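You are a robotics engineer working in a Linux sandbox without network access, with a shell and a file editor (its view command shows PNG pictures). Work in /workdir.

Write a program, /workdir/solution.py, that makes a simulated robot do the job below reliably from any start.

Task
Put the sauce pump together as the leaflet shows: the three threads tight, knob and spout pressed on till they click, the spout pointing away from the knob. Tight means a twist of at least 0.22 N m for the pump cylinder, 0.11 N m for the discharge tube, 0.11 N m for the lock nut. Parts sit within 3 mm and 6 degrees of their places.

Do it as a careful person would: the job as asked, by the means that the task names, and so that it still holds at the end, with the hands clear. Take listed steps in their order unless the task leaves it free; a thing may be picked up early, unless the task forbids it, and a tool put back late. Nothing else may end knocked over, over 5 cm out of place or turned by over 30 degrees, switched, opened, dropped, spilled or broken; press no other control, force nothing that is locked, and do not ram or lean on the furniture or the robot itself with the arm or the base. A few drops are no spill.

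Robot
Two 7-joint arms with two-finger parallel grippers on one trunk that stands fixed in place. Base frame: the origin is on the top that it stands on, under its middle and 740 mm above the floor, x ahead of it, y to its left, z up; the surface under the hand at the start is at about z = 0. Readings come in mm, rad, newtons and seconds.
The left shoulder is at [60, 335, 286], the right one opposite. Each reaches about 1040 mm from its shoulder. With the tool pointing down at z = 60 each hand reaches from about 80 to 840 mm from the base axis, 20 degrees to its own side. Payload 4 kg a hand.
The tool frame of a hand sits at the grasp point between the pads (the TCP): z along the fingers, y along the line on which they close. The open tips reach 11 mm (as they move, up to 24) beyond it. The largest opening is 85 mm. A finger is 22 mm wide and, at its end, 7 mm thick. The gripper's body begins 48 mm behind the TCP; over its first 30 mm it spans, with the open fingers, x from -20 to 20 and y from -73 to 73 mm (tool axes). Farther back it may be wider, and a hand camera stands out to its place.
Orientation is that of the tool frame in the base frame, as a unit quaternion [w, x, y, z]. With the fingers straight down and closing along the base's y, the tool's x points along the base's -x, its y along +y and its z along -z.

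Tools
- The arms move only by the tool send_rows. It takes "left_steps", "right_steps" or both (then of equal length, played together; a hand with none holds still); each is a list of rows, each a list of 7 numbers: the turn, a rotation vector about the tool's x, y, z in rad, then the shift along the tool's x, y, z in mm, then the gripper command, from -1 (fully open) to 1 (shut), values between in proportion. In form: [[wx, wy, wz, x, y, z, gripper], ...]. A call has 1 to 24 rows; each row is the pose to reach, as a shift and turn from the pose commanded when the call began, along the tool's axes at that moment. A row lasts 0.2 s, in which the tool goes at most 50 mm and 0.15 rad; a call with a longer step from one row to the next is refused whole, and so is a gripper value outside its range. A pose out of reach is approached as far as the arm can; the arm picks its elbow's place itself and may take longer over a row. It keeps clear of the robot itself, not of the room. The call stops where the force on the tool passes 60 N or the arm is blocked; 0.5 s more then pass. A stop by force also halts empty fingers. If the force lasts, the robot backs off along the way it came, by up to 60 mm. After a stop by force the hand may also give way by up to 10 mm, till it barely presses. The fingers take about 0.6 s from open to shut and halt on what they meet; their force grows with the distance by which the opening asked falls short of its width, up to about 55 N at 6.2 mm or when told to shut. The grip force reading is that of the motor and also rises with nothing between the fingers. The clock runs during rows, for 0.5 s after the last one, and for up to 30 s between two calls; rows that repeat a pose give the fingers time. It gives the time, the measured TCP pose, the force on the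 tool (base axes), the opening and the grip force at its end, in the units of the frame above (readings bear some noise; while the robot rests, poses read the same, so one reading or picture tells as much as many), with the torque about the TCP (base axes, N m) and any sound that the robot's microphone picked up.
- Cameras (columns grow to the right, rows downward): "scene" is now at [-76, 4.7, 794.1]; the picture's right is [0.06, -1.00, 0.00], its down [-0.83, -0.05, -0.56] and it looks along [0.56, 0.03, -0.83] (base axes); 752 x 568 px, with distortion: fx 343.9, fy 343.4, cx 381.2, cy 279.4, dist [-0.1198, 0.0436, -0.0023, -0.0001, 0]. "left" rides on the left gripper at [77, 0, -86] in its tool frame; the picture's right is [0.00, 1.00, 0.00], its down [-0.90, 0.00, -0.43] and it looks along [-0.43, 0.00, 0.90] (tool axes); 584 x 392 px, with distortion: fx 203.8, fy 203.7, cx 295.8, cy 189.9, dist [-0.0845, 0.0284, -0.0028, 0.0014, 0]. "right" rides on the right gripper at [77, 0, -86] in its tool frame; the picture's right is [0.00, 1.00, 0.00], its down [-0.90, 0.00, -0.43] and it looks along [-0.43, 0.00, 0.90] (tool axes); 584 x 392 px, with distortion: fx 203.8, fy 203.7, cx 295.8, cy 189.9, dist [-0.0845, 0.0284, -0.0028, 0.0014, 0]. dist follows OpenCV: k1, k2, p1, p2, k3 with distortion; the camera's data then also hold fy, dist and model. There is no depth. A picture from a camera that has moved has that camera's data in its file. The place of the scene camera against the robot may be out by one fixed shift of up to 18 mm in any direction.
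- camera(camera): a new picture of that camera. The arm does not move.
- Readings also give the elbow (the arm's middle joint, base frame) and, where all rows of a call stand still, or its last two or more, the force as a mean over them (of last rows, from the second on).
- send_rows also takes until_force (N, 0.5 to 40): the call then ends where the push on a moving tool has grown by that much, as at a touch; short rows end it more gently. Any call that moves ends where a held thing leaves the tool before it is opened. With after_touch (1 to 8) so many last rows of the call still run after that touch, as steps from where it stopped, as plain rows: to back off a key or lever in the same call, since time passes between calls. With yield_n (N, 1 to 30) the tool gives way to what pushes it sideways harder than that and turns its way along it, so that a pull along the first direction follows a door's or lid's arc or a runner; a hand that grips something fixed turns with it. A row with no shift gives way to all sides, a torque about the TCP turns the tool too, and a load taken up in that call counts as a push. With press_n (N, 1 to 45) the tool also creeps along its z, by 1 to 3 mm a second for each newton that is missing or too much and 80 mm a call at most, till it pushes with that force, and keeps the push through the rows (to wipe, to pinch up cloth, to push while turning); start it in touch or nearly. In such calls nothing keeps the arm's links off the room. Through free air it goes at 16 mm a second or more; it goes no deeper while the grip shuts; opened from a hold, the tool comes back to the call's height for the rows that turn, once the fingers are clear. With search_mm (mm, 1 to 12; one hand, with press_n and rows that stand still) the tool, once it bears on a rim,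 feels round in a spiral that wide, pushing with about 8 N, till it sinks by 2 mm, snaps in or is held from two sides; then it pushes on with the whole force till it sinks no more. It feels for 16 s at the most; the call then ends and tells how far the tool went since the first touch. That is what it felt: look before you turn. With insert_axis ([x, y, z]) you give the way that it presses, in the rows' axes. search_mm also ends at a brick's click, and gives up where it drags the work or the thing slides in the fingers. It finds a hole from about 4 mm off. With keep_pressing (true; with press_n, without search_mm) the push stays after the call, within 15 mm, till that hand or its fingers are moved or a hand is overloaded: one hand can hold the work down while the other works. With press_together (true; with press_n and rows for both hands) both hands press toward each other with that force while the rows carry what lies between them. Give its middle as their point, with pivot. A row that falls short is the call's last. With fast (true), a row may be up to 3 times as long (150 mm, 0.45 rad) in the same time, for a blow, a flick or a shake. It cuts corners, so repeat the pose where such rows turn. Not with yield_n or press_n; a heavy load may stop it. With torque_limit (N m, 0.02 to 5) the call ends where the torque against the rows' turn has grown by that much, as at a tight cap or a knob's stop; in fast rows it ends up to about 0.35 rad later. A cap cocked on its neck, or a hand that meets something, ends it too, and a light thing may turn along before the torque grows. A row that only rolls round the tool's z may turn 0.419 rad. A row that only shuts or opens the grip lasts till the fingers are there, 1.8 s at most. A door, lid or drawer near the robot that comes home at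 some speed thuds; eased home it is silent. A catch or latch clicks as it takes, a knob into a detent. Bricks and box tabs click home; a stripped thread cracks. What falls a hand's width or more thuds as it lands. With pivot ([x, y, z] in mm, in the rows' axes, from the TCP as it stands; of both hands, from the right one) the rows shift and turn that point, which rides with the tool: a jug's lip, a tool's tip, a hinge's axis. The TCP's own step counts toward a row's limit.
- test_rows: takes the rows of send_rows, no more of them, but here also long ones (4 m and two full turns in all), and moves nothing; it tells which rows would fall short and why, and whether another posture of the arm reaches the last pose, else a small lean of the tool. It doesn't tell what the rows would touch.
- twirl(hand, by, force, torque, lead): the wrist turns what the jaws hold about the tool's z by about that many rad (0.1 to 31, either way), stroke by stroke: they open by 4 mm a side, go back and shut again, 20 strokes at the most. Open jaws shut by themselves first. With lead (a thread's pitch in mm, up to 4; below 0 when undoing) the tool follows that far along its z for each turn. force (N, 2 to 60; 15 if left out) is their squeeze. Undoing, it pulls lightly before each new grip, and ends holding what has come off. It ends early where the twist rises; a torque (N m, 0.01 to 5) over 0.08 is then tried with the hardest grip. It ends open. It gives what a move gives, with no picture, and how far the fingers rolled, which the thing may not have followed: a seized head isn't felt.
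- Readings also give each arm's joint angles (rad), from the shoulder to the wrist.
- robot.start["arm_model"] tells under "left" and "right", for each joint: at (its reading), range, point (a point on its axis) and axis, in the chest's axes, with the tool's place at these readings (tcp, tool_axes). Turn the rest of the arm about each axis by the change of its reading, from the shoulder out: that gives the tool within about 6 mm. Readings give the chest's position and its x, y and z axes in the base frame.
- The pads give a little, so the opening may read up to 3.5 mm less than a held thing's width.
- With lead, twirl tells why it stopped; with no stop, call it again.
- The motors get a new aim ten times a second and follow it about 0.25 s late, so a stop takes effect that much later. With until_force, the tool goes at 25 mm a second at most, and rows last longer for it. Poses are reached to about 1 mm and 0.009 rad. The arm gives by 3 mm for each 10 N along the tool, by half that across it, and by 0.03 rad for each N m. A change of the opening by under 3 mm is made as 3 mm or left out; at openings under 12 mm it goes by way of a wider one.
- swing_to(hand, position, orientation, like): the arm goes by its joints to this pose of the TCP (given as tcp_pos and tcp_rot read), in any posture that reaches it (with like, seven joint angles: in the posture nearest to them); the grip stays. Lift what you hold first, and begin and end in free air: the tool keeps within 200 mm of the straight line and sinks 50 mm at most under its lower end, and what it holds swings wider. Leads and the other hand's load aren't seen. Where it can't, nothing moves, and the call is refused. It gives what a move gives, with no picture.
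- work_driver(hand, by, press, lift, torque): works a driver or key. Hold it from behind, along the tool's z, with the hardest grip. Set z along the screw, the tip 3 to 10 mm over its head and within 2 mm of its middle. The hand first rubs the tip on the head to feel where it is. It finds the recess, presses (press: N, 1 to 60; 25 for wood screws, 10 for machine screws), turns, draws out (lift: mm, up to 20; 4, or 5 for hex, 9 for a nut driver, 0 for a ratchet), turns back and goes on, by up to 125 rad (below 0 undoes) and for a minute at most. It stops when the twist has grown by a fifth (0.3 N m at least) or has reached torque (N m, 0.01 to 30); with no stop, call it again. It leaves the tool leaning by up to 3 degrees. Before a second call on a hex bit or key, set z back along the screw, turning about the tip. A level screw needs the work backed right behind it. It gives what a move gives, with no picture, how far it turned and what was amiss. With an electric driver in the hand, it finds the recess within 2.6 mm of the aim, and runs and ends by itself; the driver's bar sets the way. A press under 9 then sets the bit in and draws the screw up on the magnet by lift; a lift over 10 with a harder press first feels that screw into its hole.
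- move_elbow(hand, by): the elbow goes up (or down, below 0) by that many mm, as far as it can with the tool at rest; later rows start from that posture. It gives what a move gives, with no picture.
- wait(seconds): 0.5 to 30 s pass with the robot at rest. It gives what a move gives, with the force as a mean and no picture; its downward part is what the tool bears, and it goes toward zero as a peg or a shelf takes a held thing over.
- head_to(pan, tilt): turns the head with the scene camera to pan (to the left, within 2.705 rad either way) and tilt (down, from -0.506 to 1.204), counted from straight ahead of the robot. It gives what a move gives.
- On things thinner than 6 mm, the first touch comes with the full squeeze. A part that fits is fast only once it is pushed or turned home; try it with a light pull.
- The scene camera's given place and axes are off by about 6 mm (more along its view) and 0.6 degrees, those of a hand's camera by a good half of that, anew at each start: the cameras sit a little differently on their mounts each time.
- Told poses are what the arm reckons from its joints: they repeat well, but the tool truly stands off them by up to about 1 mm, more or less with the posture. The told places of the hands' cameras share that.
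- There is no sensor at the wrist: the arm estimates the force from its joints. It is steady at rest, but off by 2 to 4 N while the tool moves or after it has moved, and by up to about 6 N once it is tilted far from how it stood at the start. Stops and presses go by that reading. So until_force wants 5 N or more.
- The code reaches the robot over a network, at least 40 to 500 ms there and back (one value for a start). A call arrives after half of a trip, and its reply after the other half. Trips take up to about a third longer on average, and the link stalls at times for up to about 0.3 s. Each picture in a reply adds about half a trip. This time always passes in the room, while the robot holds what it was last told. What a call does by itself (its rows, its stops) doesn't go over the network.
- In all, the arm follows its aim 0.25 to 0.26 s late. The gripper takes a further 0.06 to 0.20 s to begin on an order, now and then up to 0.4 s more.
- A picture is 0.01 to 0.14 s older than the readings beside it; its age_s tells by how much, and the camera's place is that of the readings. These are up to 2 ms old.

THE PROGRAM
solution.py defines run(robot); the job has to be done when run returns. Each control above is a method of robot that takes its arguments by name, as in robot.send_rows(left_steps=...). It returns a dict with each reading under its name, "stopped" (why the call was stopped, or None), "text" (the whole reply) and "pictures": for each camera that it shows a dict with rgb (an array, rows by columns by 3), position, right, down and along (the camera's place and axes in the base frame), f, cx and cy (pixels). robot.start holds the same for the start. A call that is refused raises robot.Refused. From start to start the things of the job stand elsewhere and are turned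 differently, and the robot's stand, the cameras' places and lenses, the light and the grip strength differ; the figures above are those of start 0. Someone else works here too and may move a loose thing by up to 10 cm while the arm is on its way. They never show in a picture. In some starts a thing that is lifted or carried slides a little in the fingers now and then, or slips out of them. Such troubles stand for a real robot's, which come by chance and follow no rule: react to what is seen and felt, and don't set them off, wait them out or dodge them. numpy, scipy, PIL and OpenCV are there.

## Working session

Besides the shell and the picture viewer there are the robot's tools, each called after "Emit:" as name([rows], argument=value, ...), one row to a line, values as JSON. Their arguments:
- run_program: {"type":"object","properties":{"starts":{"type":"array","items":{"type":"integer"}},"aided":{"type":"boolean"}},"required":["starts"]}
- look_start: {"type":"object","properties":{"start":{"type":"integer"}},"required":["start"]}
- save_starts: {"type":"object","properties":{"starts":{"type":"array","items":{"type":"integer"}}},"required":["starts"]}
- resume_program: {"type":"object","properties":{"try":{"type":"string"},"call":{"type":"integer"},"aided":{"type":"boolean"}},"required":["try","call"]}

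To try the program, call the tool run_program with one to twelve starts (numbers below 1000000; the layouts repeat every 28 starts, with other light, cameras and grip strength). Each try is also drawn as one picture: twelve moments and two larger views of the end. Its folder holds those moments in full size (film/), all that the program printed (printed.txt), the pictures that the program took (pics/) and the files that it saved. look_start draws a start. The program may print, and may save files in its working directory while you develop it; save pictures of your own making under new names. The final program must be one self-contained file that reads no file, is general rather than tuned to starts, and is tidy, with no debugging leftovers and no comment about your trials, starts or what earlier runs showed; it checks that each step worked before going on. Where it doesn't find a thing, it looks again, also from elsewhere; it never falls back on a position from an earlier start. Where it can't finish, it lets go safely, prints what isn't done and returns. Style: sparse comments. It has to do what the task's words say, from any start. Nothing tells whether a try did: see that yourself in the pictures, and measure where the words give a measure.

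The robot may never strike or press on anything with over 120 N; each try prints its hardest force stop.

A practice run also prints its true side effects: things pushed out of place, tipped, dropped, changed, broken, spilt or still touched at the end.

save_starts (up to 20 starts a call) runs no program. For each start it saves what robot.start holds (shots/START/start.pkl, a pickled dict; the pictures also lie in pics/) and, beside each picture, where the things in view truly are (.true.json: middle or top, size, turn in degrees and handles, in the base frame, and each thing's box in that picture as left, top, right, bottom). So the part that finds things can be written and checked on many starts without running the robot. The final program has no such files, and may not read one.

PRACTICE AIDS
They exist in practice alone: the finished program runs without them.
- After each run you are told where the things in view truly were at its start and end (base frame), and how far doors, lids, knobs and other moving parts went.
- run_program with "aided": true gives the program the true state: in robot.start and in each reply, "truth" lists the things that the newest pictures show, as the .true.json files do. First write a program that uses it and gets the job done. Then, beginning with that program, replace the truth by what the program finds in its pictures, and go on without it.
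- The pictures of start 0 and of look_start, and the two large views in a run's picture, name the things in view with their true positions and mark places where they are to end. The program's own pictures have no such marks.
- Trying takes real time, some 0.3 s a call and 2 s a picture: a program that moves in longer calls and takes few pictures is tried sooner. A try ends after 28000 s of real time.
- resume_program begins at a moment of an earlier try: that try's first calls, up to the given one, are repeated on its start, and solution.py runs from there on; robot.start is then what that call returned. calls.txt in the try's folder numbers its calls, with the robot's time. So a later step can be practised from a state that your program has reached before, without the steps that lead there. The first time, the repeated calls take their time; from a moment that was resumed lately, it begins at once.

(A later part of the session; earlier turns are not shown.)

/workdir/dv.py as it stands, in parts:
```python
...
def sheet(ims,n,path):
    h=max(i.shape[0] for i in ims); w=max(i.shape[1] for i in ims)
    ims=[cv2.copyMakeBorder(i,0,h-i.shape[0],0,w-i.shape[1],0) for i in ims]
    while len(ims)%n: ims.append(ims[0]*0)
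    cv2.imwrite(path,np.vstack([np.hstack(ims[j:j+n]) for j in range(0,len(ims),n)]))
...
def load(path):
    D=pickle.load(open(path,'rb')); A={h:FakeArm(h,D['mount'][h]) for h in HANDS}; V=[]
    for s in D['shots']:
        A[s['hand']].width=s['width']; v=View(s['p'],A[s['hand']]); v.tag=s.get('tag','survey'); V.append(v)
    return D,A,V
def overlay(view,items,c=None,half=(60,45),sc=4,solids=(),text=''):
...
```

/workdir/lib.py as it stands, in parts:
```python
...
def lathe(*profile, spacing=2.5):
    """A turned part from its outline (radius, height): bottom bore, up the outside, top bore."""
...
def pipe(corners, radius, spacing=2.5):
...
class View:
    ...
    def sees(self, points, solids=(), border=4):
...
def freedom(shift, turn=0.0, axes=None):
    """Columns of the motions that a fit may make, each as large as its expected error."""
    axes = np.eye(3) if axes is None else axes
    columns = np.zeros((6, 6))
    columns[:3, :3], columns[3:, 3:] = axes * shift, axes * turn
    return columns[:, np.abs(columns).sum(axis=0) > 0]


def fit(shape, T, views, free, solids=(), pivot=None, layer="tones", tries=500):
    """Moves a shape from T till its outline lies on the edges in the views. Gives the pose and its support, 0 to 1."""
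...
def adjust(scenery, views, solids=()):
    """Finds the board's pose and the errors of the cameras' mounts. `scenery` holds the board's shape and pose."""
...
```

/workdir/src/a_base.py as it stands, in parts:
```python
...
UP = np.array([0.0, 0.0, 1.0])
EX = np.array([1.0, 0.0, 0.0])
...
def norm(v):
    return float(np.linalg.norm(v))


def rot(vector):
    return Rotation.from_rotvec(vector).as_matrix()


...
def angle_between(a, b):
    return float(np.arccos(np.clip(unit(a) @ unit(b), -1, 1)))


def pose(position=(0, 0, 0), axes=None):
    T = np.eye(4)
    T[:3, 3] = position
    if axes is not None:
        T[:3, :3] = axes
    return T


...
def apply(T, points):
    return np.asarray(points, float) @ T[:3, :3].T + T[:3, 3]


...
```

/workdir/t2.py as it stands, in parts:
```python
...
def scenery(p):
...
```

```bash
cd /workdir && cat exp/e4.py exp/explore_lib.py build.py; python3 -c "
import json
T=json.load(open('truths.json'))
print(type(T), list(T)[:3] if isinstance(T,dict) else len(T))
k=list(T)[0]
for t in T[k]: print(t)
"
```

```text
import pickle,time
class View:
    def __init__(s,p,arm=None):
        s.p=dict(p); s.hand=arm and arm.name; s.width=arm and arm.width; s.tool=arm and arm.T
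class Rig:
    def __init__(s,robot):
        s.robot=robot; s.state=robot.start; s.heard=[]; s.arms={h:Arm(s,h) for h in HANDS}
def proj(p,P):
    d=np.asarray(P,float)-p['position']; x=d@p['right']; y=d@p['down']; z=np.maximum(d@p['along'],1e-3)
    x=x/z;y=y/z;k1,k2,p1,p2,k3=p['dist'];r=x*x+y*y;s=1+r*(k1+k2*r)
    return np.stack([p['f']*(x*s+2*p1*x*y+p2*(r+2*x*x))+p['cx'],p['fy']*(y*s+p1*(r+2*y*y)+2*p2*x*y)+p['cy']],-1)
def run(robot):
    t0=time.time()
    rig=Rig(robot); L,R=rig.arms['left'],rig.arms['right']
    p=robot.start['pictures']['scene']
    X,Y=np.meshgrid(np.arange(0,1100,3.),np.arange(-600,600,3.),indexing='ij'); P=np.stack([X,Y,X*0+12],-1)
    uv=proj(p,P).astype(np.float32); im=cv2.remap(p['rgb'],uv[...,0],uv[...,1],cv2.INTER_LINEAR); hsv=cv2.cvtColor(im,cv2.COLOR_RGB2HSV)
    m=np.uint8((hsv[...,0]>17)&(hsv[...,0]<36)&(hsv[...,1]>120)&(hsv[...,2]>50)); m=cv2.morphologyEx(m,cv2.MORPH_OPEN,np.ones((3,3)))
    n,lab,st,_=cv2.connectedComponentsWithStats(m); k=1+np.argmax(st[1:,4])
    c,sz,a=cv2.minAreaRect(P[lab==k][:,:2].astype(np.float32)); a=(a+(90 if sz[0]<sz[1] else 0))%180
    B=pose((*c,0),rot(UP*np.radians(a)))@pose((0,41,0))
    U,V=B[:3,0],B[:3,1]
    S=[Solid(pose((500,0,-50)),(2000,2000,50)),Solid(B@pose((0,-40,90)),(400,200,85)),Solid(B@pose((0,330,135)),(360,110,135))]
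    shots=[]
    def look(arm,u,v,z,lean,yaw=0):
        eye=apply(B,(u,v,z)); dn=rot(UP*yaw)@-V
        for back in (0,30,60,90,120):
            e=eye+unit((arm.kin.points[1]-eye)*(1,1,0))*back
            G=arm.camera_pose(e,e-UP+dn*np.tan(lean),dn); (q,ok),_=arm.kin.postures(G[None])
            if ok[0] and arm.kin.margin(q)[0]>.1: break
        try: arm.travel(G,S)
        except Trouble as e: return
        v_=arm.picture(); shots.append(v_.__dict__)
    R.move(shifted(R.T,UP*(360-R.T[2,3])))
    R.travel(pose((420,-520,380),axes_from(-UP,-EX)),S)
    look(L,60,60,400,-.15,np.pi)
    for u,v in ((220,0),(220,-150),(40,-150),(40,0),(-130,0)): look(L,u,v,305,.1,np.pi)
    L.travel(pose((300,450,350),axes_from(-UP,-EX)),S)
    for u,v in ((-150,50),(-320,50),(-320,-90),(-150,-90)): look(R,u,v,305,.25)
    import json,os
    lay=int(os.getcwd().split('start')[-1])%28; TT=json.load(open('/workdir/truths.json'))[str(lay)]
    S=[S[0],Solid(B@pose((0,-44.5,13)),(290,140,13)),Solid(B@pose((0,0,20)),(60,30,20))]
    lf=[t for t in TT if 'leaflet' in t['name']]
    S.append(Solid(pose(lf[0]['centre'],rot(UP*np.radians(lf[0]['yaw']))@rot(EX*-.47)),(215,30,160),10) if lf else Solid(B@pose((0,330,135)),(360,150,135)))
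    for t in TT:
        c=np.array(t['centre'])
        if 'leaflet' in t['name'] or 'board' in t['name']: continue
        S.append(Solid(pose(c),(16,85),6) if t['name']=='plunger' and t['tilt']<10 else Solid(pose((c[0],c[1],0)),(max(t['size'])/2,min(62,t['foot_top_z'][1]))))
    ns=len(shots)
    names=('large valve ball','small valve ball','plunger','guide bush','return spring','pump cylinder','discharge tube','lock nut','pump knob','pump spout')
    todo=[t for t in TT if t['name'] in names]+[dict(name='body',centre=apply(B,(0,0,25)))]
    H=hand_spheres(85)
    for arm in (R,L):
        mine=[t for t in todo if (norm((t['centre']-R.kin.points[1])[:2])<norm((t['centre']-L.kin.points[1])[:2])-60)==(arm is R)]
        for t in sorted(mine,key=lambda t:t['centre'][1]):
            c=np.array(t['centre'],float); c[2]=min(c[2],30); used=[]
            for k in range(2):
                C=[(a,el,d) for a in np.arange(0,6.28,.3927) for el in (1.3,1.0,.75) for d in (135,160,200)]
                G=np.array([arm.camera_pose(c+d*(heading(a)*np.cos(el)+UP*np.sin(el)),c,-UP) for a,el,d in C])
                (q,ok),_=arm.kin.postures(G); ok&=(clearance(carried(H,G),S)>10)&(arm.kin.margin(q)>.15)
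                cost=[d+20*np.abs(q[i]-arm.q).max()+(1000 if any(abs(np.cos(a-b))>.6 for b in used) else 0)+40*abs(el-(1.3,.75)[k]) for i,(a,el,d) in enumerate(C)]
                for i in [i for i in np.argsort(cost) if ok[i]][:1]:
                    try: arm.travel(G[i],S)
                    except Trouble: continue
                    used.append(C[i][0]); shots.append(dict(arm.picture().__dict__,tag=t['name']))
        if arm is R: R.travel(pose((420,-520,380),axes_from(-UP,-EX)),S)
    pickle.dump(dict(ns=ns,truth=TT,B=B,shots=shots,mount={h:a.mount for h,a in rig.arms.items()}),open('shots.pkl','wb'))
import pickle
CAM_AT=np.array([77,0,-86.])
CAM_AX=axes_from([-.4314,0,.9022],[0,1,0])
class X:
    def __init__(s,r):
        s.r=r; s.last=r.start; s.g={'left':-1,'right':-1}; s.shots=[]
        chest=pose(r.start['chest position'],np.array(r.start['chest axes']).T)
        s.K={h:Kinematics(r.start['arm_model'][h],chest) for h in HANDS}
    def T(s,h):
        q=s.last[h+'_tcp_rot']; return pose(s.last[h+'_tcp_pos'],Rotation.from_quat([*q[1:],q[0]]).as_matrix())
    def go(s,h,G,step=40,**kw):
        T=s.T(h); D=inverse(T)@G; d=D[:3,3]; w=rotvec(D[:3,:3])
        n=int(max(1,np.ceil(norm(d)/step),np.ceil(norm(w)/.14)))
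        rows=[[*map(float,w*k/n),*map(float,d*k/n),s.g[h]] for k in range(1,min(n,24)+1)]
        s.last=s.r.send_rows(**{h+'_steps':rows},**kw)
        if s.last['stopped'] or gap(s.T(h),G)[0]>3: print('go',h,s.last['stopped'],np.round(s.T(h)[:3,3]-G[:3,3],1))
    def grip(s,h,g):
        s.g[h]=g; s.last=s.r.send_rows(**{h+'_steps':[[0,0,0,0,0,0,g]]})
    def swing(s,h,G):
        P=s.K[h].postures(G[None]); q0=np.array(s.last[h+'_joint angles'])
        c=[(k*2+norm(q[0]-q0)*.2,q[0]) for k,(q,ok) in enumerate(P) if ok[0]]
        if not c: print('no ik'); return False
        q=min(c,key=lambda x:x[0])[1]
        qq=Rotation.from_matrix(G[:3,:3]).as_quat()
        try: s.last=s.r.swing_to(hand=h,position=[float(x) for x in G[:3,3]],orientation=[float(qq[k]) for k in (3,0,1,2)],like=[float(x) for x in q])
        except s.r.Refused as e: print('refused',e); return False
        print('swing',h,s.last['stopped'],np.round(gap(s.T(h),G),3),np.round(s.last[h+'_joint angles']-q,2),s.last['clock'])
        return True
    def pic(s,h,tag=''):
        r=s.r.camera(camera=h); p=dict(r['pictures'][h]); p['tag']=tag; p['hand']=h
        for a in HANDS: p['T'+a]=s.T(a); p[a+'_w']=s.last[a+'_grip_width']
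        s.shots.append(p); return p
    def viewpose(s,c,al,down):
        al=unit(al); Rc=axes_from(al,np.cross(down,al)); R=Rc@CAM_AX.T
        return pose(np.array(c)-R@CAM_AT,R)
    def save(s): pickle.dump(s.shots,open('shots.pkl','wb'))
import sys,glob
parts=[open(f).read().rstrip('\n') for f in sorted(glob.glob('/workdir/src/*.py'))]
args=sys.argv[1:]
open('/workdir/lib.py','w').write('\n\n\n'.join(parts)+'\n')
parts+=[open(f).read().rstrip('\n') for f in args]
open('/workdir/solution.py','w').write('\n\n\n'.join(parts)+'\n')
<class 'dict'> ['0', '1', '2']
{'name': 'large valve ball', 'centre': [496.0, 169.0, 20.0], 'size': [16.0, 16.0, 16.0], 'yaw': 116.0, 'tilt': 0, 'foot_top_z': [12.0, 28.0], 'box': [520, 138, 537, 148]}
{'name': 'small valve ball', 'centre': [296.0, -35.0, 7.0], 'size': [13.0, 13.0, 13.0], 'yaw': -10.0, 'tilt': 115, 'foot_top_z': [-4.0, 17.0], 'box': [430, -20, 440, -15]}
{'name': 'cylinder seal', 'centre': [651.0, -28.0, 23.0], 'size': [45.0, 45.0, 5.0], 'yaw': 135.0, 'tilt': 0, 'foot_top_z': [20.0, 25.0], 'box': [392, 215, 403, 232]}
{'name': 'plunger', 'centre': [651.0, -170.0, 96.0], 'size': [32.0, 32.0, 169.0], 'yaw': -152.0, 'tilt': 0, 'foot_top_z': [12.0, 181.0], 'box': [306, 216, 330, 306]}
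{'name': 'bridge plate', 'centre': [435.0, 230.0, 24.0], 'size': [120.0, 56.0, 5.0], 'yaw': 135.0, 'tilt': 0, 'foot_top_z': [21.0, 26.0], 'box': [542, 65, 629, 145]}
{'name': 'guide bush', 'centre': [648.0, 74.0, 20.0], 'size': [28.0, 27.0, 15.0], 'yaw': 135.0, 'tilt': 0, 'foot_top_z': [12.0, 27.0], 'box': [434, 216, 451, 230]}
{'name': 'gauging collar', 'centre': [752.0, -108.0, 22.0], 'size': [23.0, 22.0, 10.0], 'yaw': 135.0, 'tilt': 0, 'foot_top_z': [17.0, 27.0], 'box': [337, 259, 348, 270]}
{'name': 'gauging collar', 'centre': [706.0, -154.0, 22.0], 'size': [23.0, 22.0, 10.0], 'yaw': 135.0, 'tilt': 0, 'foot_top_z': [17.0, 27.0], 'box': [320, 242, 328, 253]}
{'name': 'return spring', 'centre': [538.0, -167.0, 37.0], 'size': [18.0, 18.0, 50.0], 'yaw': 110.0, 'tilt': 0, 'foot_top_z': [12.0, 62.0], 'box': [314, 161, 328, 182]}
{'name': 'spring washer', 'centre': [516.0, 106.0, 24.0], 'size': [24.0, 23.0, 5.0], 'yaw': 135.0, 'tilt': 0, 'foot_top_z': [21.0, 26.0], 'box': [478, 148, 496, 164]}
{'name': 'pump cylinder', 'centre': [588.0, -62.0, 33.0], 'size': [41.0, 41.0, 85.0], 'yaw': -71.0, 'tilt': 90, 'foot_top_z': [4.0, 61.0], 'box': [364, 170, 397, 225]}
{'name': 'discharge tube', 'centre': [624.0, -96.0, 25.0], 'size': [30.0, 30.0, 135.0], 'yaw': -75.0, 'tilt': 92, 'foot_top_z': [1.0, 49.0], 'box': [346, 176, 365, 243]}
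{'name': 'lock nut', 'centre': [332.0, 60.0, 18.0], 'size': [28.0, 27.0, 12.0], 'yaw': -134.0, 'tilt': 0, 'foot_top_z': [12.0, 24.0], 'box': [493, -12, 532, 26]}
{'name': 'pump knob', 'centre': [347.0, 165.0, 28.0], 'size': [38.0, 38.0, 31.0], 'yaw': -57.0, 'tilt': 0, 'foot_top_z': [12.0, 43.0], 'box': [579, -23, 649, 37]}
{'name': 'pump spout', 'centre': [243.0, 91.0, 20.0], 'size': [78.0, 22.0, 50.0], 'yaw': 24.0, 'tilt': 107, 'foot_top_z': [-12.0, 52.0]}
{'name': 'sauce pump leaflet', 'centre': [354.0, -260.0, 133.0], 'size': [420.0, 193.0, 265.0], 'yaw': 131.0, 'tilt': 0, 'foot_top_z': [0.0, 265.0], 'box': [-62, -53, 427, 178]}
```

View /workdir/start0/pics/000_scene.png

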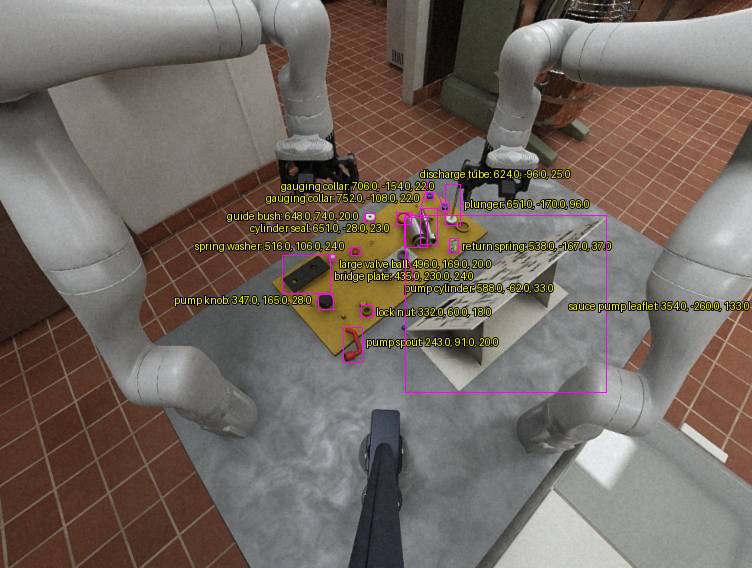

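```bash
cd /workdir && python3 build.py && cat > cal.py <<'EOF'
"""calibrated datasets, cached"""
from dv import *
import os
from t2 import scenery,P
ST=(0,1,5,8,9,10,14,16,27)
def get(st):
    D,A,V=load(f'runs/011_start{st}/shots.pkl')
    f=f'v/cal{st}.pkl'
    if os.path.exists(f):
        B,C,E=pickle.load(open(f,'rb'))
        for h in A: A[h].correction=C[h]
        for v,e in zip(V,E): v.error=e
    else:
        S=scenery(P)
        B0,s=fit(S,D['B'],V[:D['ns']],freedom((14,14,0),(0,0,.02)))
        B,s2=adjust((S,B0),V)
        pickle.dump((B,{h:A[h].correction for h in A},[v.error for v in V]),open(f,'wb'))
    return D,B,V
def tr(D,name): return [t for t in D['truth'] if t['name']==name][0]
if __name__=='__main__':
    import sys
    for name,half,sc in (('pump cylinder',(80,60),3),('discharge tube',(110,80),2.2)):
        ims=[]
        for st in ST[:5]:
            D,B,V=get(st)
            for v in V:
                if v.tag==name: ims.append(overlay(v,[],tr(D,name)['centre'],half,sc,text=str(st)))
        sheet(ims[:9],3,f'v/{name[-4:]}.png')
EOF
python3 cal.py; ls v | head -50
```

```text
a.png
b.png
cal0.pkl
cal1.pkl
cal5.pkl
cal8.pkl
cal9.pkl
l005.png
l007.png
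l009.png
l014.png
m0.png
m1.png
m2.png
nder.png
tube.png
```

View /workdir/v/nder.png

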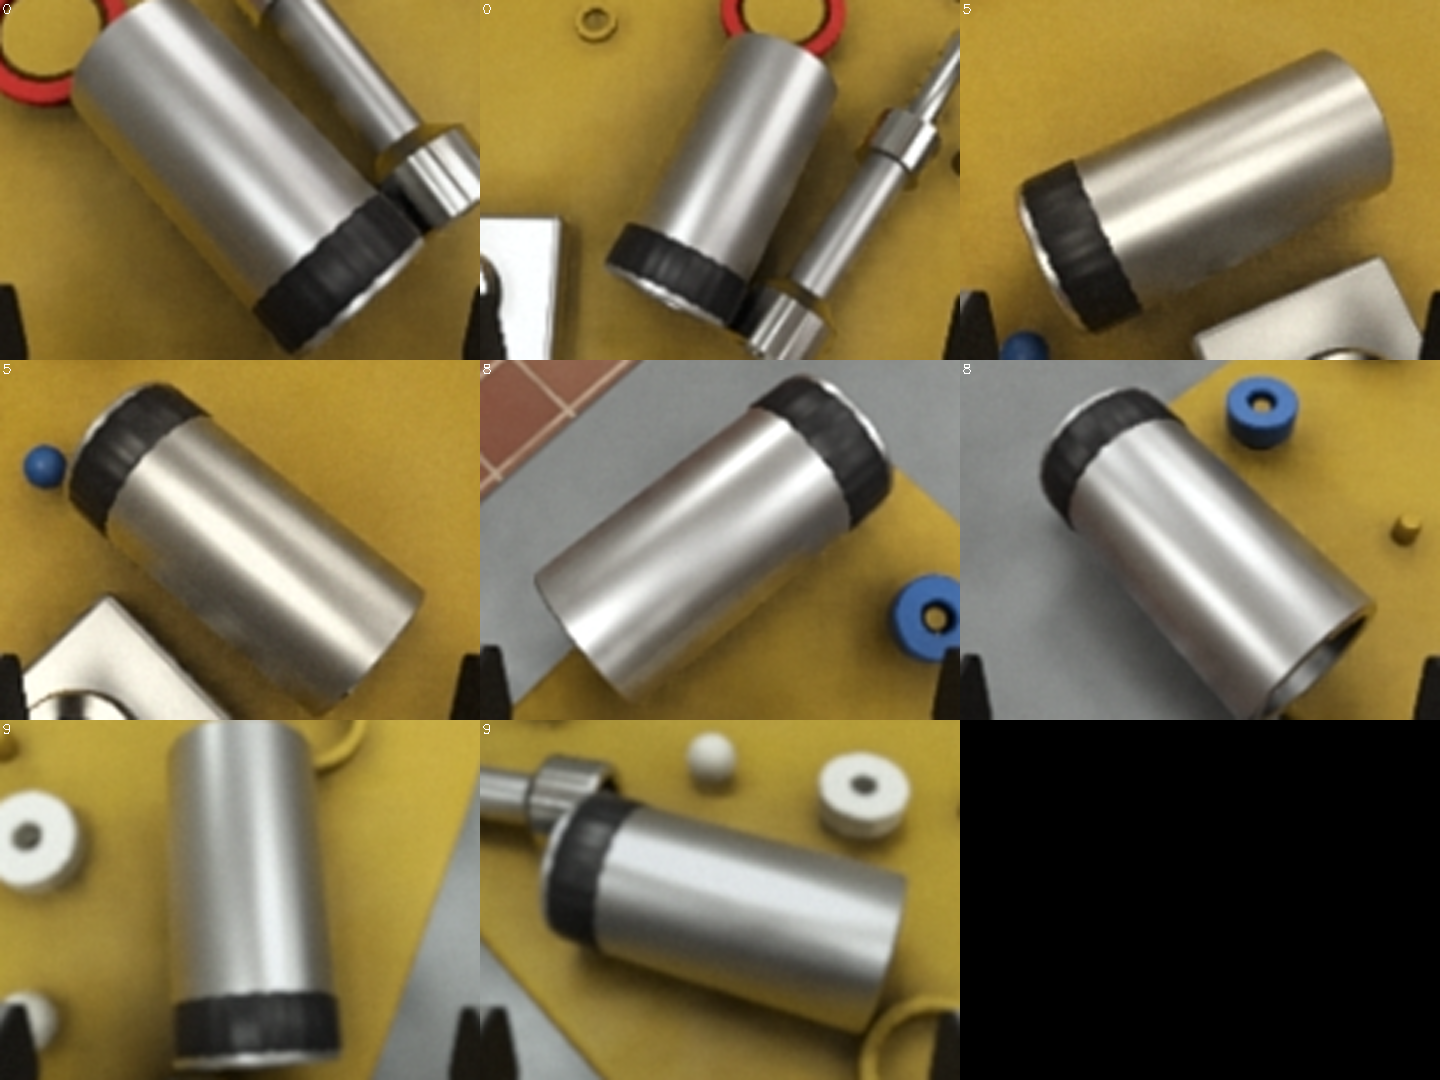

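View /workdir/v/tube.png

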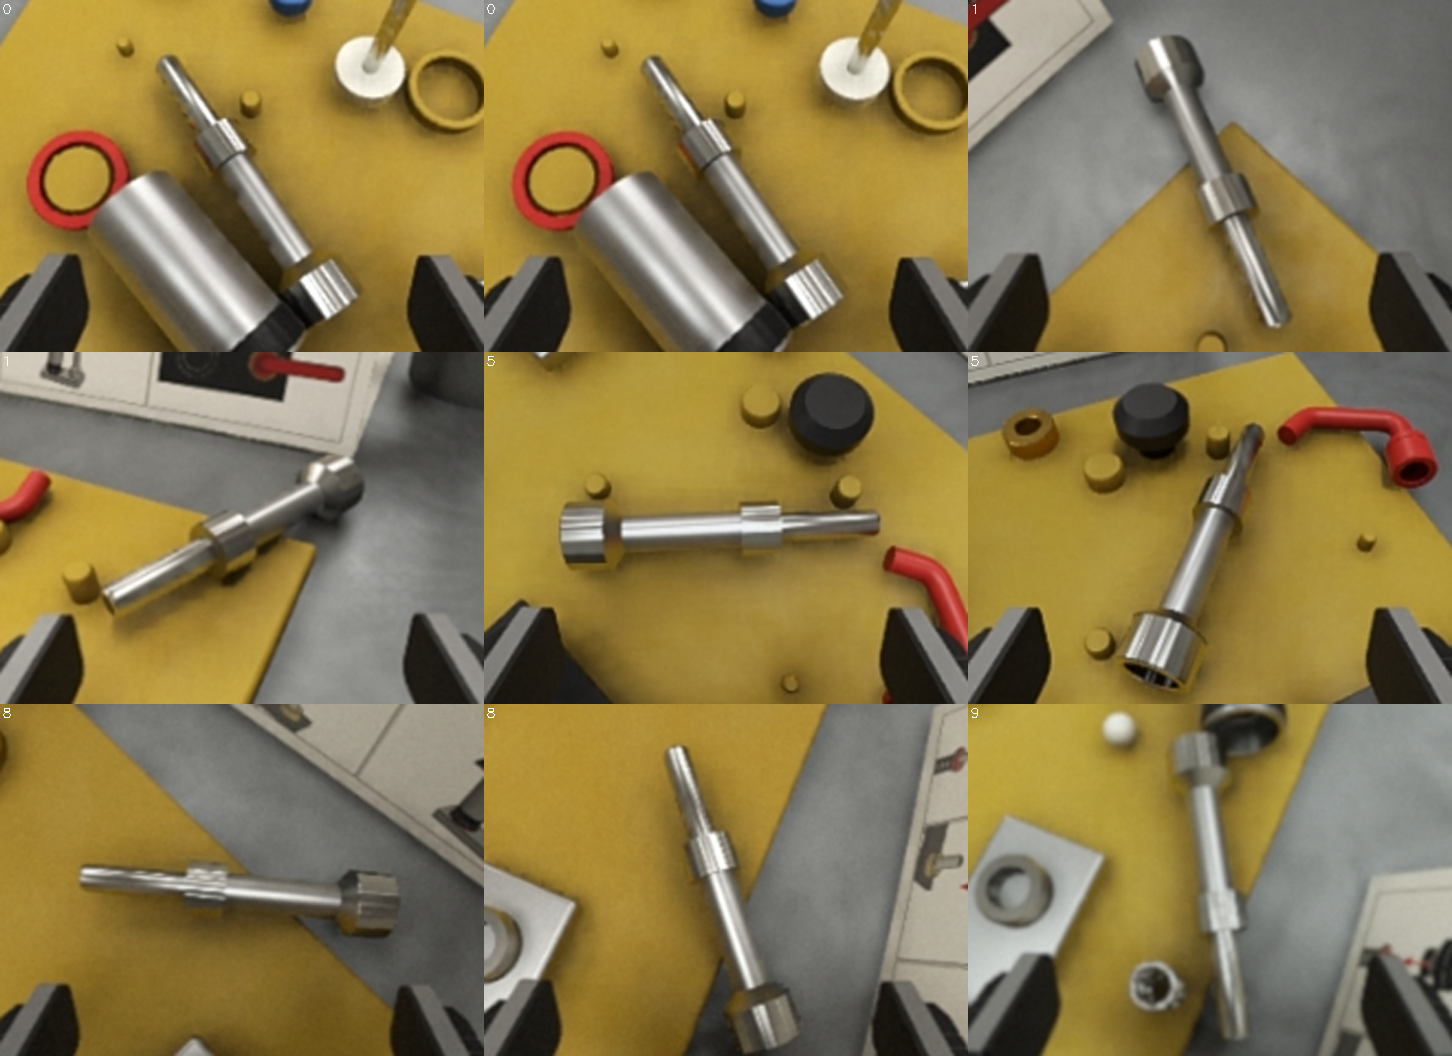

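```bash
cd /workdir && cat > t3.py <<'EOF'
from cal import *
G={st:get(st) for st in ST}
def crops(name,half,sc,sts=ST):
    ims=[]
    for st in sts:
        D,B,V=G[st]
        for v in V:
            if v.tag==name: ims.append(overlay(v,[],tr(D,name)['centre'],half,sc,text=str(st)))
    return ims
sheet(crops('guide bush',(28,24),4)[:18]+crops('lock nut',(28,24),4)[:18],6,'v/a.png')
sheet(crops('pump knob',(40,34),3)[:12]+crops('return spring',(40,34),3)[:18],6,'v/b.png')
sheet(crops('pump spout',(65,50),2.7)[:16],4,'v/c.png')
EOF
python3 t3.py
```

```text
(no output)
```

View /workdir/v/a.png

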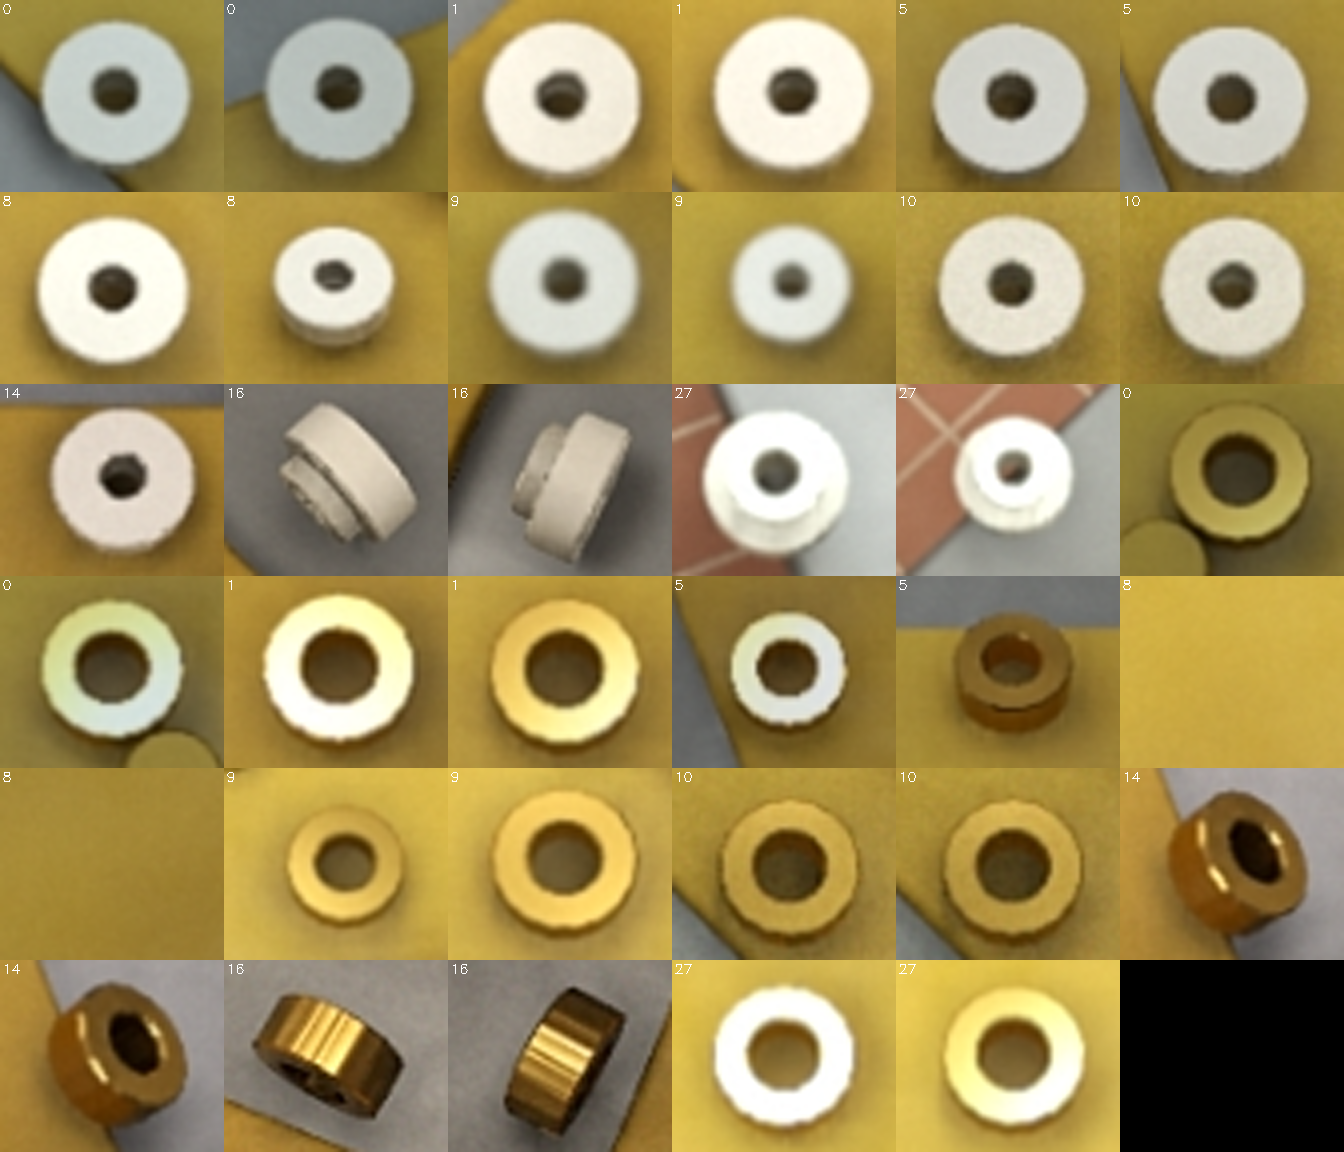

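View /workdir/v/b.png

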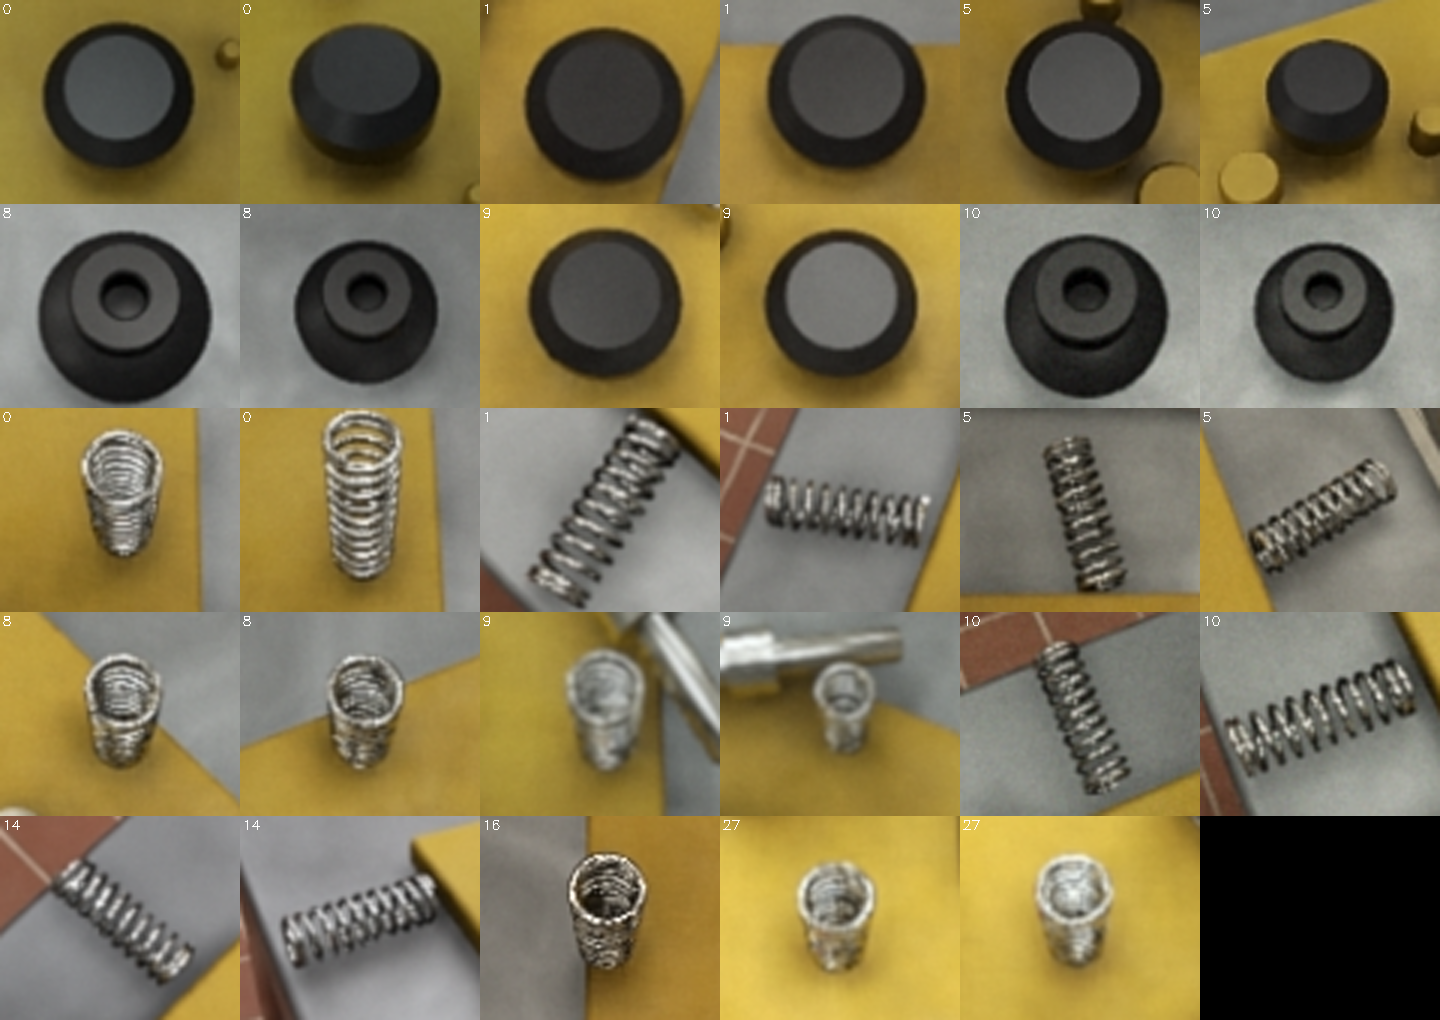

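View /workdir/v/c.png

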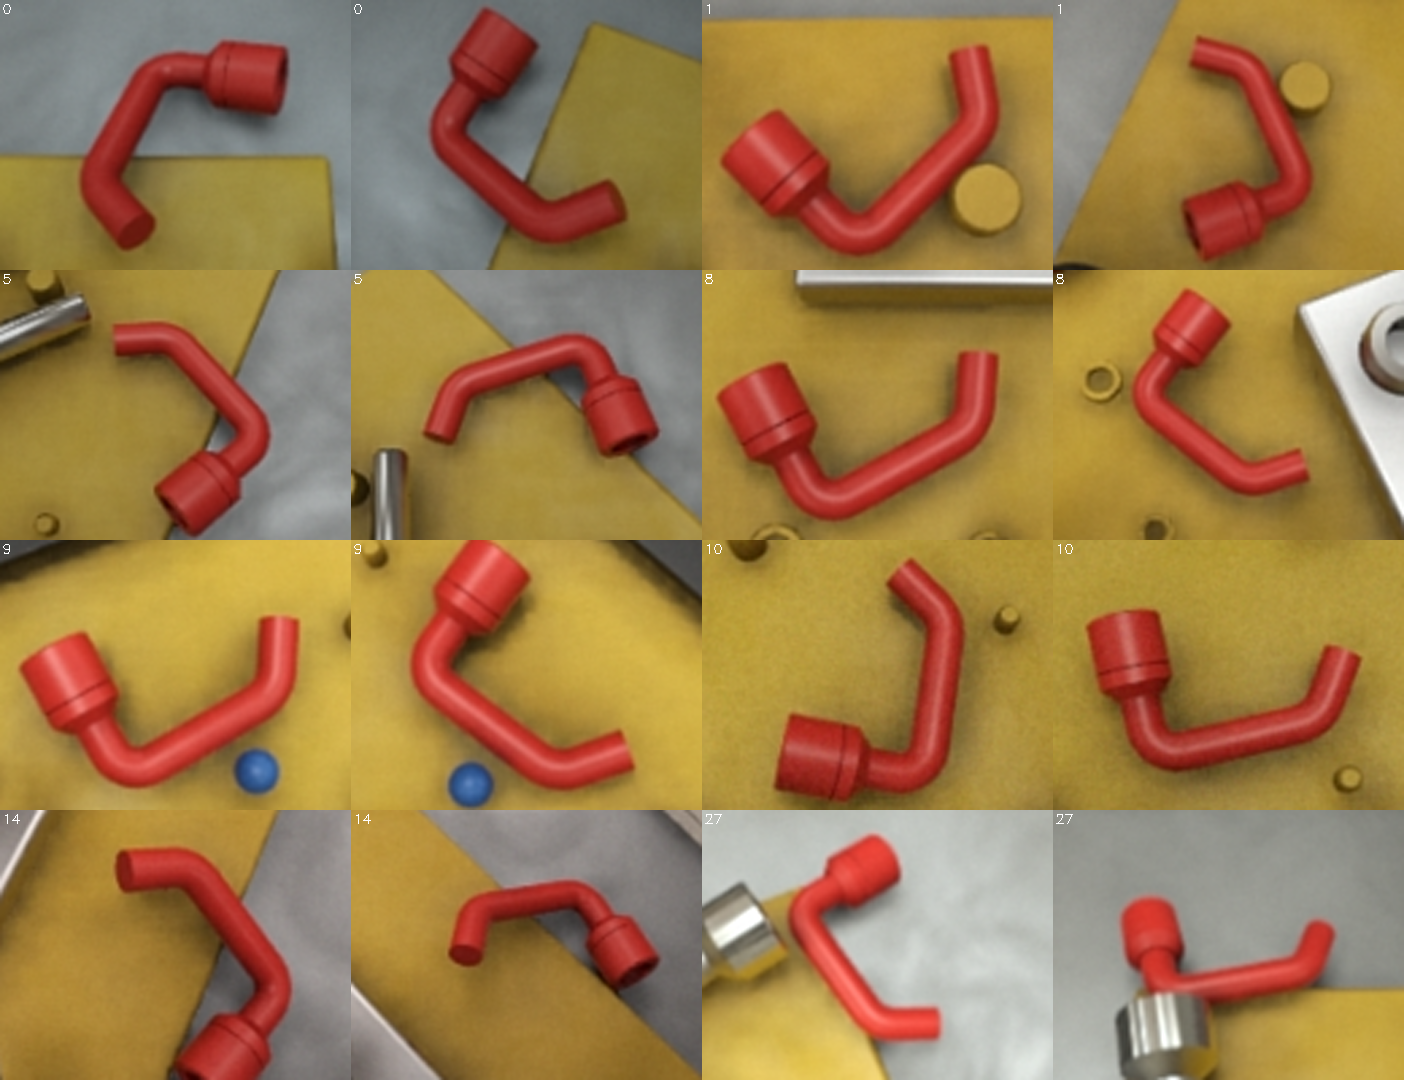

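```bash
cd /workdir && cat > t4.py <<'EOF'
from cal import *
import sys,time
np.set_printoptions(suppress=True,precision=2,linewidth=200)
G={st:get(st) for st in ST}
def spout(p):
    S=lathe((p['b'],0),(p['r'],0),(p['r'],p['g']),(p['r'],p['h']),(p['rp']+.5,p['h2']))
    c=[(0,0,p['h2']),(0,0,p['z']-p['c']),(p['c']*.3,0,p['z']-p['c']*.3),(p['c'],0,p['z']),(p['x1'],0,p['z1']),(p['x1']+p['d']*.9,0,p['z1']-p['d']*.4),(p['x2'],0,p['z2'])]
    return S+pipe(c,p['rp'])
M={
'pump cylinder':(lambda p:lathe((p['b'],0),(p['r0'],0),(p['r0'],p['a']),(p['rb'],p['a']),(p['rb'],p['c']),(p['r'],p['c']),(p['r'],p['h']),(p['b2'],p['h'])),dict(b=17,r0=20,a=2,rb=21,c=15,r=20,h=85,b2=17),(0,0,42.5)),
'discharge tube':(lambda p:lathe((p['b'],0),(p['r0'],0),(p['r0'],p['a']),(p['r1'],p['c']),(p['r1'],p['d']),(p['r2'],p['d']),(p['r2'],p['e']),(p['r3'],p['e']),(p['r3'],p['h']),(p['b2'],p['h'])),dict(b=12,r0=15,a=18,c=25,r1=7.5,d=78,r2=10.5,e=94,r3=6,h=135,b2=4),(0,0,67.5)),
'guide bush':(lambda p:lathe((p['b'],0),(p['r0'],0),(p['r0'],p['a']),(p['r'],p['a']),(p['r'],p['h']),(p['b'],p['h'])),dict(b=4.5,r0=9.5,a=5,r=14,h=15),(0,0,7.5)),
'lock nut':(lambda p:lathe((p['b'],0),(p['r'],0),(p['r'],p['h']),(p['b'],p['h'])),dict(b=7.5,r=14,h=12),(0,0,6)),
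'pump knob':(lambda p:lathe((p['b'],0),(p['r0'],0),(p['r0'],p['a']),(p['r1'],p['a']+.01),(p['r'],p['c']),(p['r2'],p['h']),(0,p['h'])),dict(b=4.5,r0=10,a=11,r1=11,r=19,c=21,r2=13,h=31),(0,0,15.5)),
'pump spout':(spout,dict(b=6.5,r=11,g=17,h=21,h2=26,rp=6,z=44,c=9,x1=48,z1=44,d=6,x2=63,z2=26),(28,0,25)),
'plunger':(lambda p:lathe((0,0),(p['r'],0),(p['r'],p['a']),(p['r1'],p['a']),(p['r1'],p['h']),(0,p['h'])),dict(r=16,a=10,r1=4,h=169),(0,0,84.5)),
}
def inst(name):
    f,p,c=M[name]; S=f(p); out=[]
    for st in ST:
        D,B,V=G[st]; t=tr(D,name)
        vs=[v for v in V if v.tag==name]
        if not vs: continue
        near=sorted([v for v in V if v not in vs and v.sees(np.array([t['centre']],float),border=20)[0]],key=lambda v:norm(v.eye-t['centre']))[:3]
        vs+=near
        tl=np.radians(t['tilt']); C=[]
        if name=='pump spout':
            for a in np.arange(0,6.28,.26):
                for s in (1,-1): C.append(rot(UP*a)@rot(EX*s*tl))
        elif t['tilt'] in (0,180): C=[rot(EX*tl)]
        else: C=[rot(UP*a)@rot(EX*tl) for a in np.arange(0,6.28,.2)]
        R=[]
        for r in C:
            T=pose(t['centre'],r)@pose(-np.array(c))
            R.append(fit(S,T,vs[:2],freedom(2.5,.12),tries=200))
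        T,s=max(R,key=lambda x:x[1]); T,s=fit(S,T,vs,freedom(1,.03))
        print(name,st,round(s,2),apply(T,c)-t['centre'],t['tilt'],np.degrees(angle_between(T[:3,2],UP)).round(1),t['yaw'],len(vs))
        if s>.25: out.append([T,vs,st])
    return out
def tune(name,I):
    f,p,c=M[name]; p=dict(p)
    def score(p,keep=False):
        S=f(p); tot=0
        for i in I:
            T,s=fit(S,i[0],i[1],freedom(.5,.01),tries=0); tot+=s
            if keep: i[0]=T
        return tot/len(I)
    best=score(p,True)
    for d in (1.5,.8,.8,.4,.2):
        for k in p:
            for sg in (1,-1):
                ok=False
                while 1:
                    q=dict(p); q[k]+=sg*d; s=score(q)
                    if s>best+1e-4: p,best,ok=q,s,True
                    else: break
                if ok: break
        best=score(p,True)
    print(name,round(best,3),{k:round(v,1) for k,v in p.items()},flush=True)
    return p
if __name__=='__main__':
  for name in sys.argv[1:]:
    I=inst(name); p=tune(name,I); S=M[name][0](p)
    half={'pump cylinder':(80,60),'discharge tube':(110,80),'pump spout':(65,50),'plunger':(110,80)}.get(name,(40,30))
    sheet([overlay(v,[(S,T)],apply(T,M[name][2]),half,240/half[0],text=str(st)) for T,vs,st in I for v in vs[:2]][:12][::1],3,f'v/{name[-4:]}.png')
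    pickle.dump((p,[(T,st) for T,vs,st in I]),open(f'v/{name[-4:]}.pkl','wb'))
EOF
(OMP_NUM_THREADS=1 timeout 560 python3 t4.py 'pump cylinder' 'discharge tube' 'guide bush' > v/o1.txt 2>&1 &) ; OMP_NUM_THREADS=1 timeout 560 python3 t4.py 'pump spout' 'lock nut' 'pump knob' plunger > v/o2.txt 2>&1; sleep 5; cat v/o1.txt v/o2.txt
```

```text
pump cylinder 0 0.44 [ 1.17 -0.27  3.76] 90 90.9 -71.0 5
pump cylinder 5 0.53 [-0.8   0.7  -0.96] 90 90.0 139.0 5
pump cylinder 8 0.54 [ 1.92  1.47 -0.28] 90 89.5 -140.0 5
pump cylinder 9 0.46 [ 0.17 -1.4  -0.31] 90 89.8 71.0 5
pump cylinder 10 0.52 [-1.2   0.42 -1.54] 90 90.1 128.0 5
pump cylinder 14 0.47 [ 0.2   0.97 -0.89] 90 89.0 -99.0 5
pump cylinder 16 0.52 [ 0.3   0.03 -0.48] 90 90.2 45.0 5
pump cylinder 27 0.46 [ 1.35 -0.35 -1.25] 90 89.2 -112.0 5
pump cylinder 0.574 {'b': 16.8, 'r0': 19.8, 'a': 2.2, 'rb': 20.6, 'c': 15.4, 'r': 20.4, 'h': 84.3, 'b2': 16.3}
discharge tube 0 0.31 [ 0.27  0.47 -5.23] 92 87.4 -75.0 5
discharge tube 1 0.36 [-1.52  0.68  0.28] 83 83.3 -159.0 5
discharge tube 5 0.37 [ 0.89  0.93 -1.36] 92 92.6 118.0 5
discharge tube 8 0.21 [-2.78 -0.57  3.32] 83 85.0 -84.0 5
discharge tube 9 0.33 [-0.05 -0.57 -0.63] 92 92.5 82.0 5
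discharge tube 10 0.4 [ 0.25  0.25 -1.32] 92 91.8 -174.0 5
discharge tube 14 0.4 [ 0.03  0.18 -1.45] 92 91.9 132.0 5
discharge tube 27 0.32 [-1.82 -0.41  0.49] 92 86.5 -35.0 5
discharge tube 0.425 {'b': 14.4, 'r0': 14.2, 'a': 17.8, 'c': 24.2, 'r1': 7.5, 'd': 75.0, 'r2': 11.7, 'e': 91.3, 'r3': 5.3, 'h': 135.7, 'b2': 4.2}
guide bush 0 0.53 [-0.03  0.2   0.21] 0 0.4 135.0 5
guide bush 1 0.65 [-1.06  0.4  -0.18] 0 1.5 -178.0 5
guide bush 5 0.66 [ 0.61  1.22 -0.84] 0 0.5 -161.0 5
guide bush 8 0.7 [ 1.6   0.96 -0.38] 0 0.8 -141.0 5
guide bush 9 0.55 [ 0.42 -0.7  -0.02] 0 5.2 -78.0 5
guide bush 10 0.69 [ 0.26  0.83 -0.75] 0 0.4 -107.0 5
guide bush 14 0.65 [ 0.6  -0.72 -1.01] 0 0.4 -81.0 4
guide bush 16 0.58 [ 0.84  0.16 -0.17] 90 89.9 -138.0 5
guide bush 27 0.49 [ 2.38  0.02 -0.62] 180 177.2 52.0 5
guide bush 0.662 {'b': 4.1, 'r0': 9.3, 'a': 5.0, 'r': 14, 'h': 14.1}
pump spout 0 0.34 [-0.11  2.61 -3.31] 107 104.0 24.0 5
pump spout 1 0.4 [-2.01 -1.19 -0.65] 102 102.7 179.0 5
pump spout 5 0.45 [1.76 1.15 0.9 ] 98 97.7 -72.0 5
pump spout 8 0.43 [ 0.73 -1.12  0.81] 102 103.4 164.0 5
pump spout 9 0.49 [ 0.42  1.54 -1.18] 102 102.0 -37.0 5
pump spout 10 0.53 [-0.64 -0.53 -0.4 ] 102 105.1 171.0 5
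pump spout 14 0.38 [-5.22 -3.32 -3.2 ] 97 102.5 19.0 5
pump spout 27 0.46 [-0.72 -0.27 -0.69] 76 72.3 58.0 5
pump spout 0.573 {'b': 10.2, 'r': 10.6, 'g': 16.2, 'h': 20.0, 'h2': 24.3, 'rp': 5.8, 'z': 41.9, 'c': 7.5, 'x1': 44.8, 'z1': 43.0, 'd': 7.3, 'x2': 61.9, 'z2': 25.2}
lock nut 0 0.49 [-0.39 -1.45 -0.36] 0 2.4 -134.0 5
lock nut 1 0.47 [-0.69  0.17 -0.97] 0 2.0 -143.0 5
lock nut 5 0.57 [-0.45  0.56 -0.06] 0 3.8 -26.0 5
lock nut 8 0.21 [0.3  0.83 0.65] 0 0.7 -30.0 5
lock nut 9 0.41 [ 0.66 -0.53 -1.36] 0 0.5 -81.0 5
lock nut 10 0.44 [-0.15 -0.95 -8.27] 0 2.0 10.0 5
lock nut 14 0.58 [ 0.02 -1.55 -2.12] 41 45.2 -32.0 5
lock nut 16 0.55 [ 1.15 -0.09  0.37] 90 91.1 128.0 5
lock nut 27 0.46 [ 0.22 -0.98 -1.84] 0 2.9 79.0 5
lock nut 0.584 {'b': 6.9, 'r': 13.6, 'h': 11.3}
pump knob 0 0.46 [-1.26 -0.51  1.11] 0 3.4 -57.0 5
pump knob 1 0.52 [-1.66 -0.32  2.27] 0 2.6 -44.0 5
pump knob 5 0.52 [-0.34  1.45  2.44] 0 2.7 -54.0 5
pump knob 8 0.5 [0.33 1.07 0.76] 180 179.0 -16.0 5
pump knob 9 0.43 [-0.01  0.13  1.02] 0 4.2 -52.0 5
pump knob 10 0.5 [-0.33  0.68  0.6 ] 180 178.3 72.0 5
pump knob 14 0.56 [ 0.36 -0.95  2.6 ] 0 1.0 -130.0 5
pump knob 27 0.54 [ 0.59 -1.1   1.07] 0 4.0 -155.0 5
pump knob 0.605 {'b': 4.5, 'r0': 10.8, 'a': 8.5, 'r1': 11, 'r': 18.8, 'c': 23.8, 'r2': 13.2, 'h': 30.2}
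plunger 1 0.58 [-2.    0.55  5.1 ] 0 0.3 40.0 4
plunger 5 0.62 [0.39 1.23 4.88] 0 0.1 -83.0 5
plunger 8 0.43 [ 1.78  1.2  -1.08] 0 0.5 67.0 4
plunger 9 0.38 [-0.53 -1.01 -1.55] 94 94.3 44.0 5
plunger 10 0.58 [-0.6   0.65  4.37] 0 0.3 -38.0 5
plunger 14 0.6 [-0.01 -0.78  4.21] 0 0.2 -137.0 5
plunger 27 0.52 [ 1.14 -0.7   3.72] 0 0.5 -94.0 4
plunger 0.556 {'r': 16.2, 'a': 9.9, 'r1': 3.8, 'h': 165.1}
```

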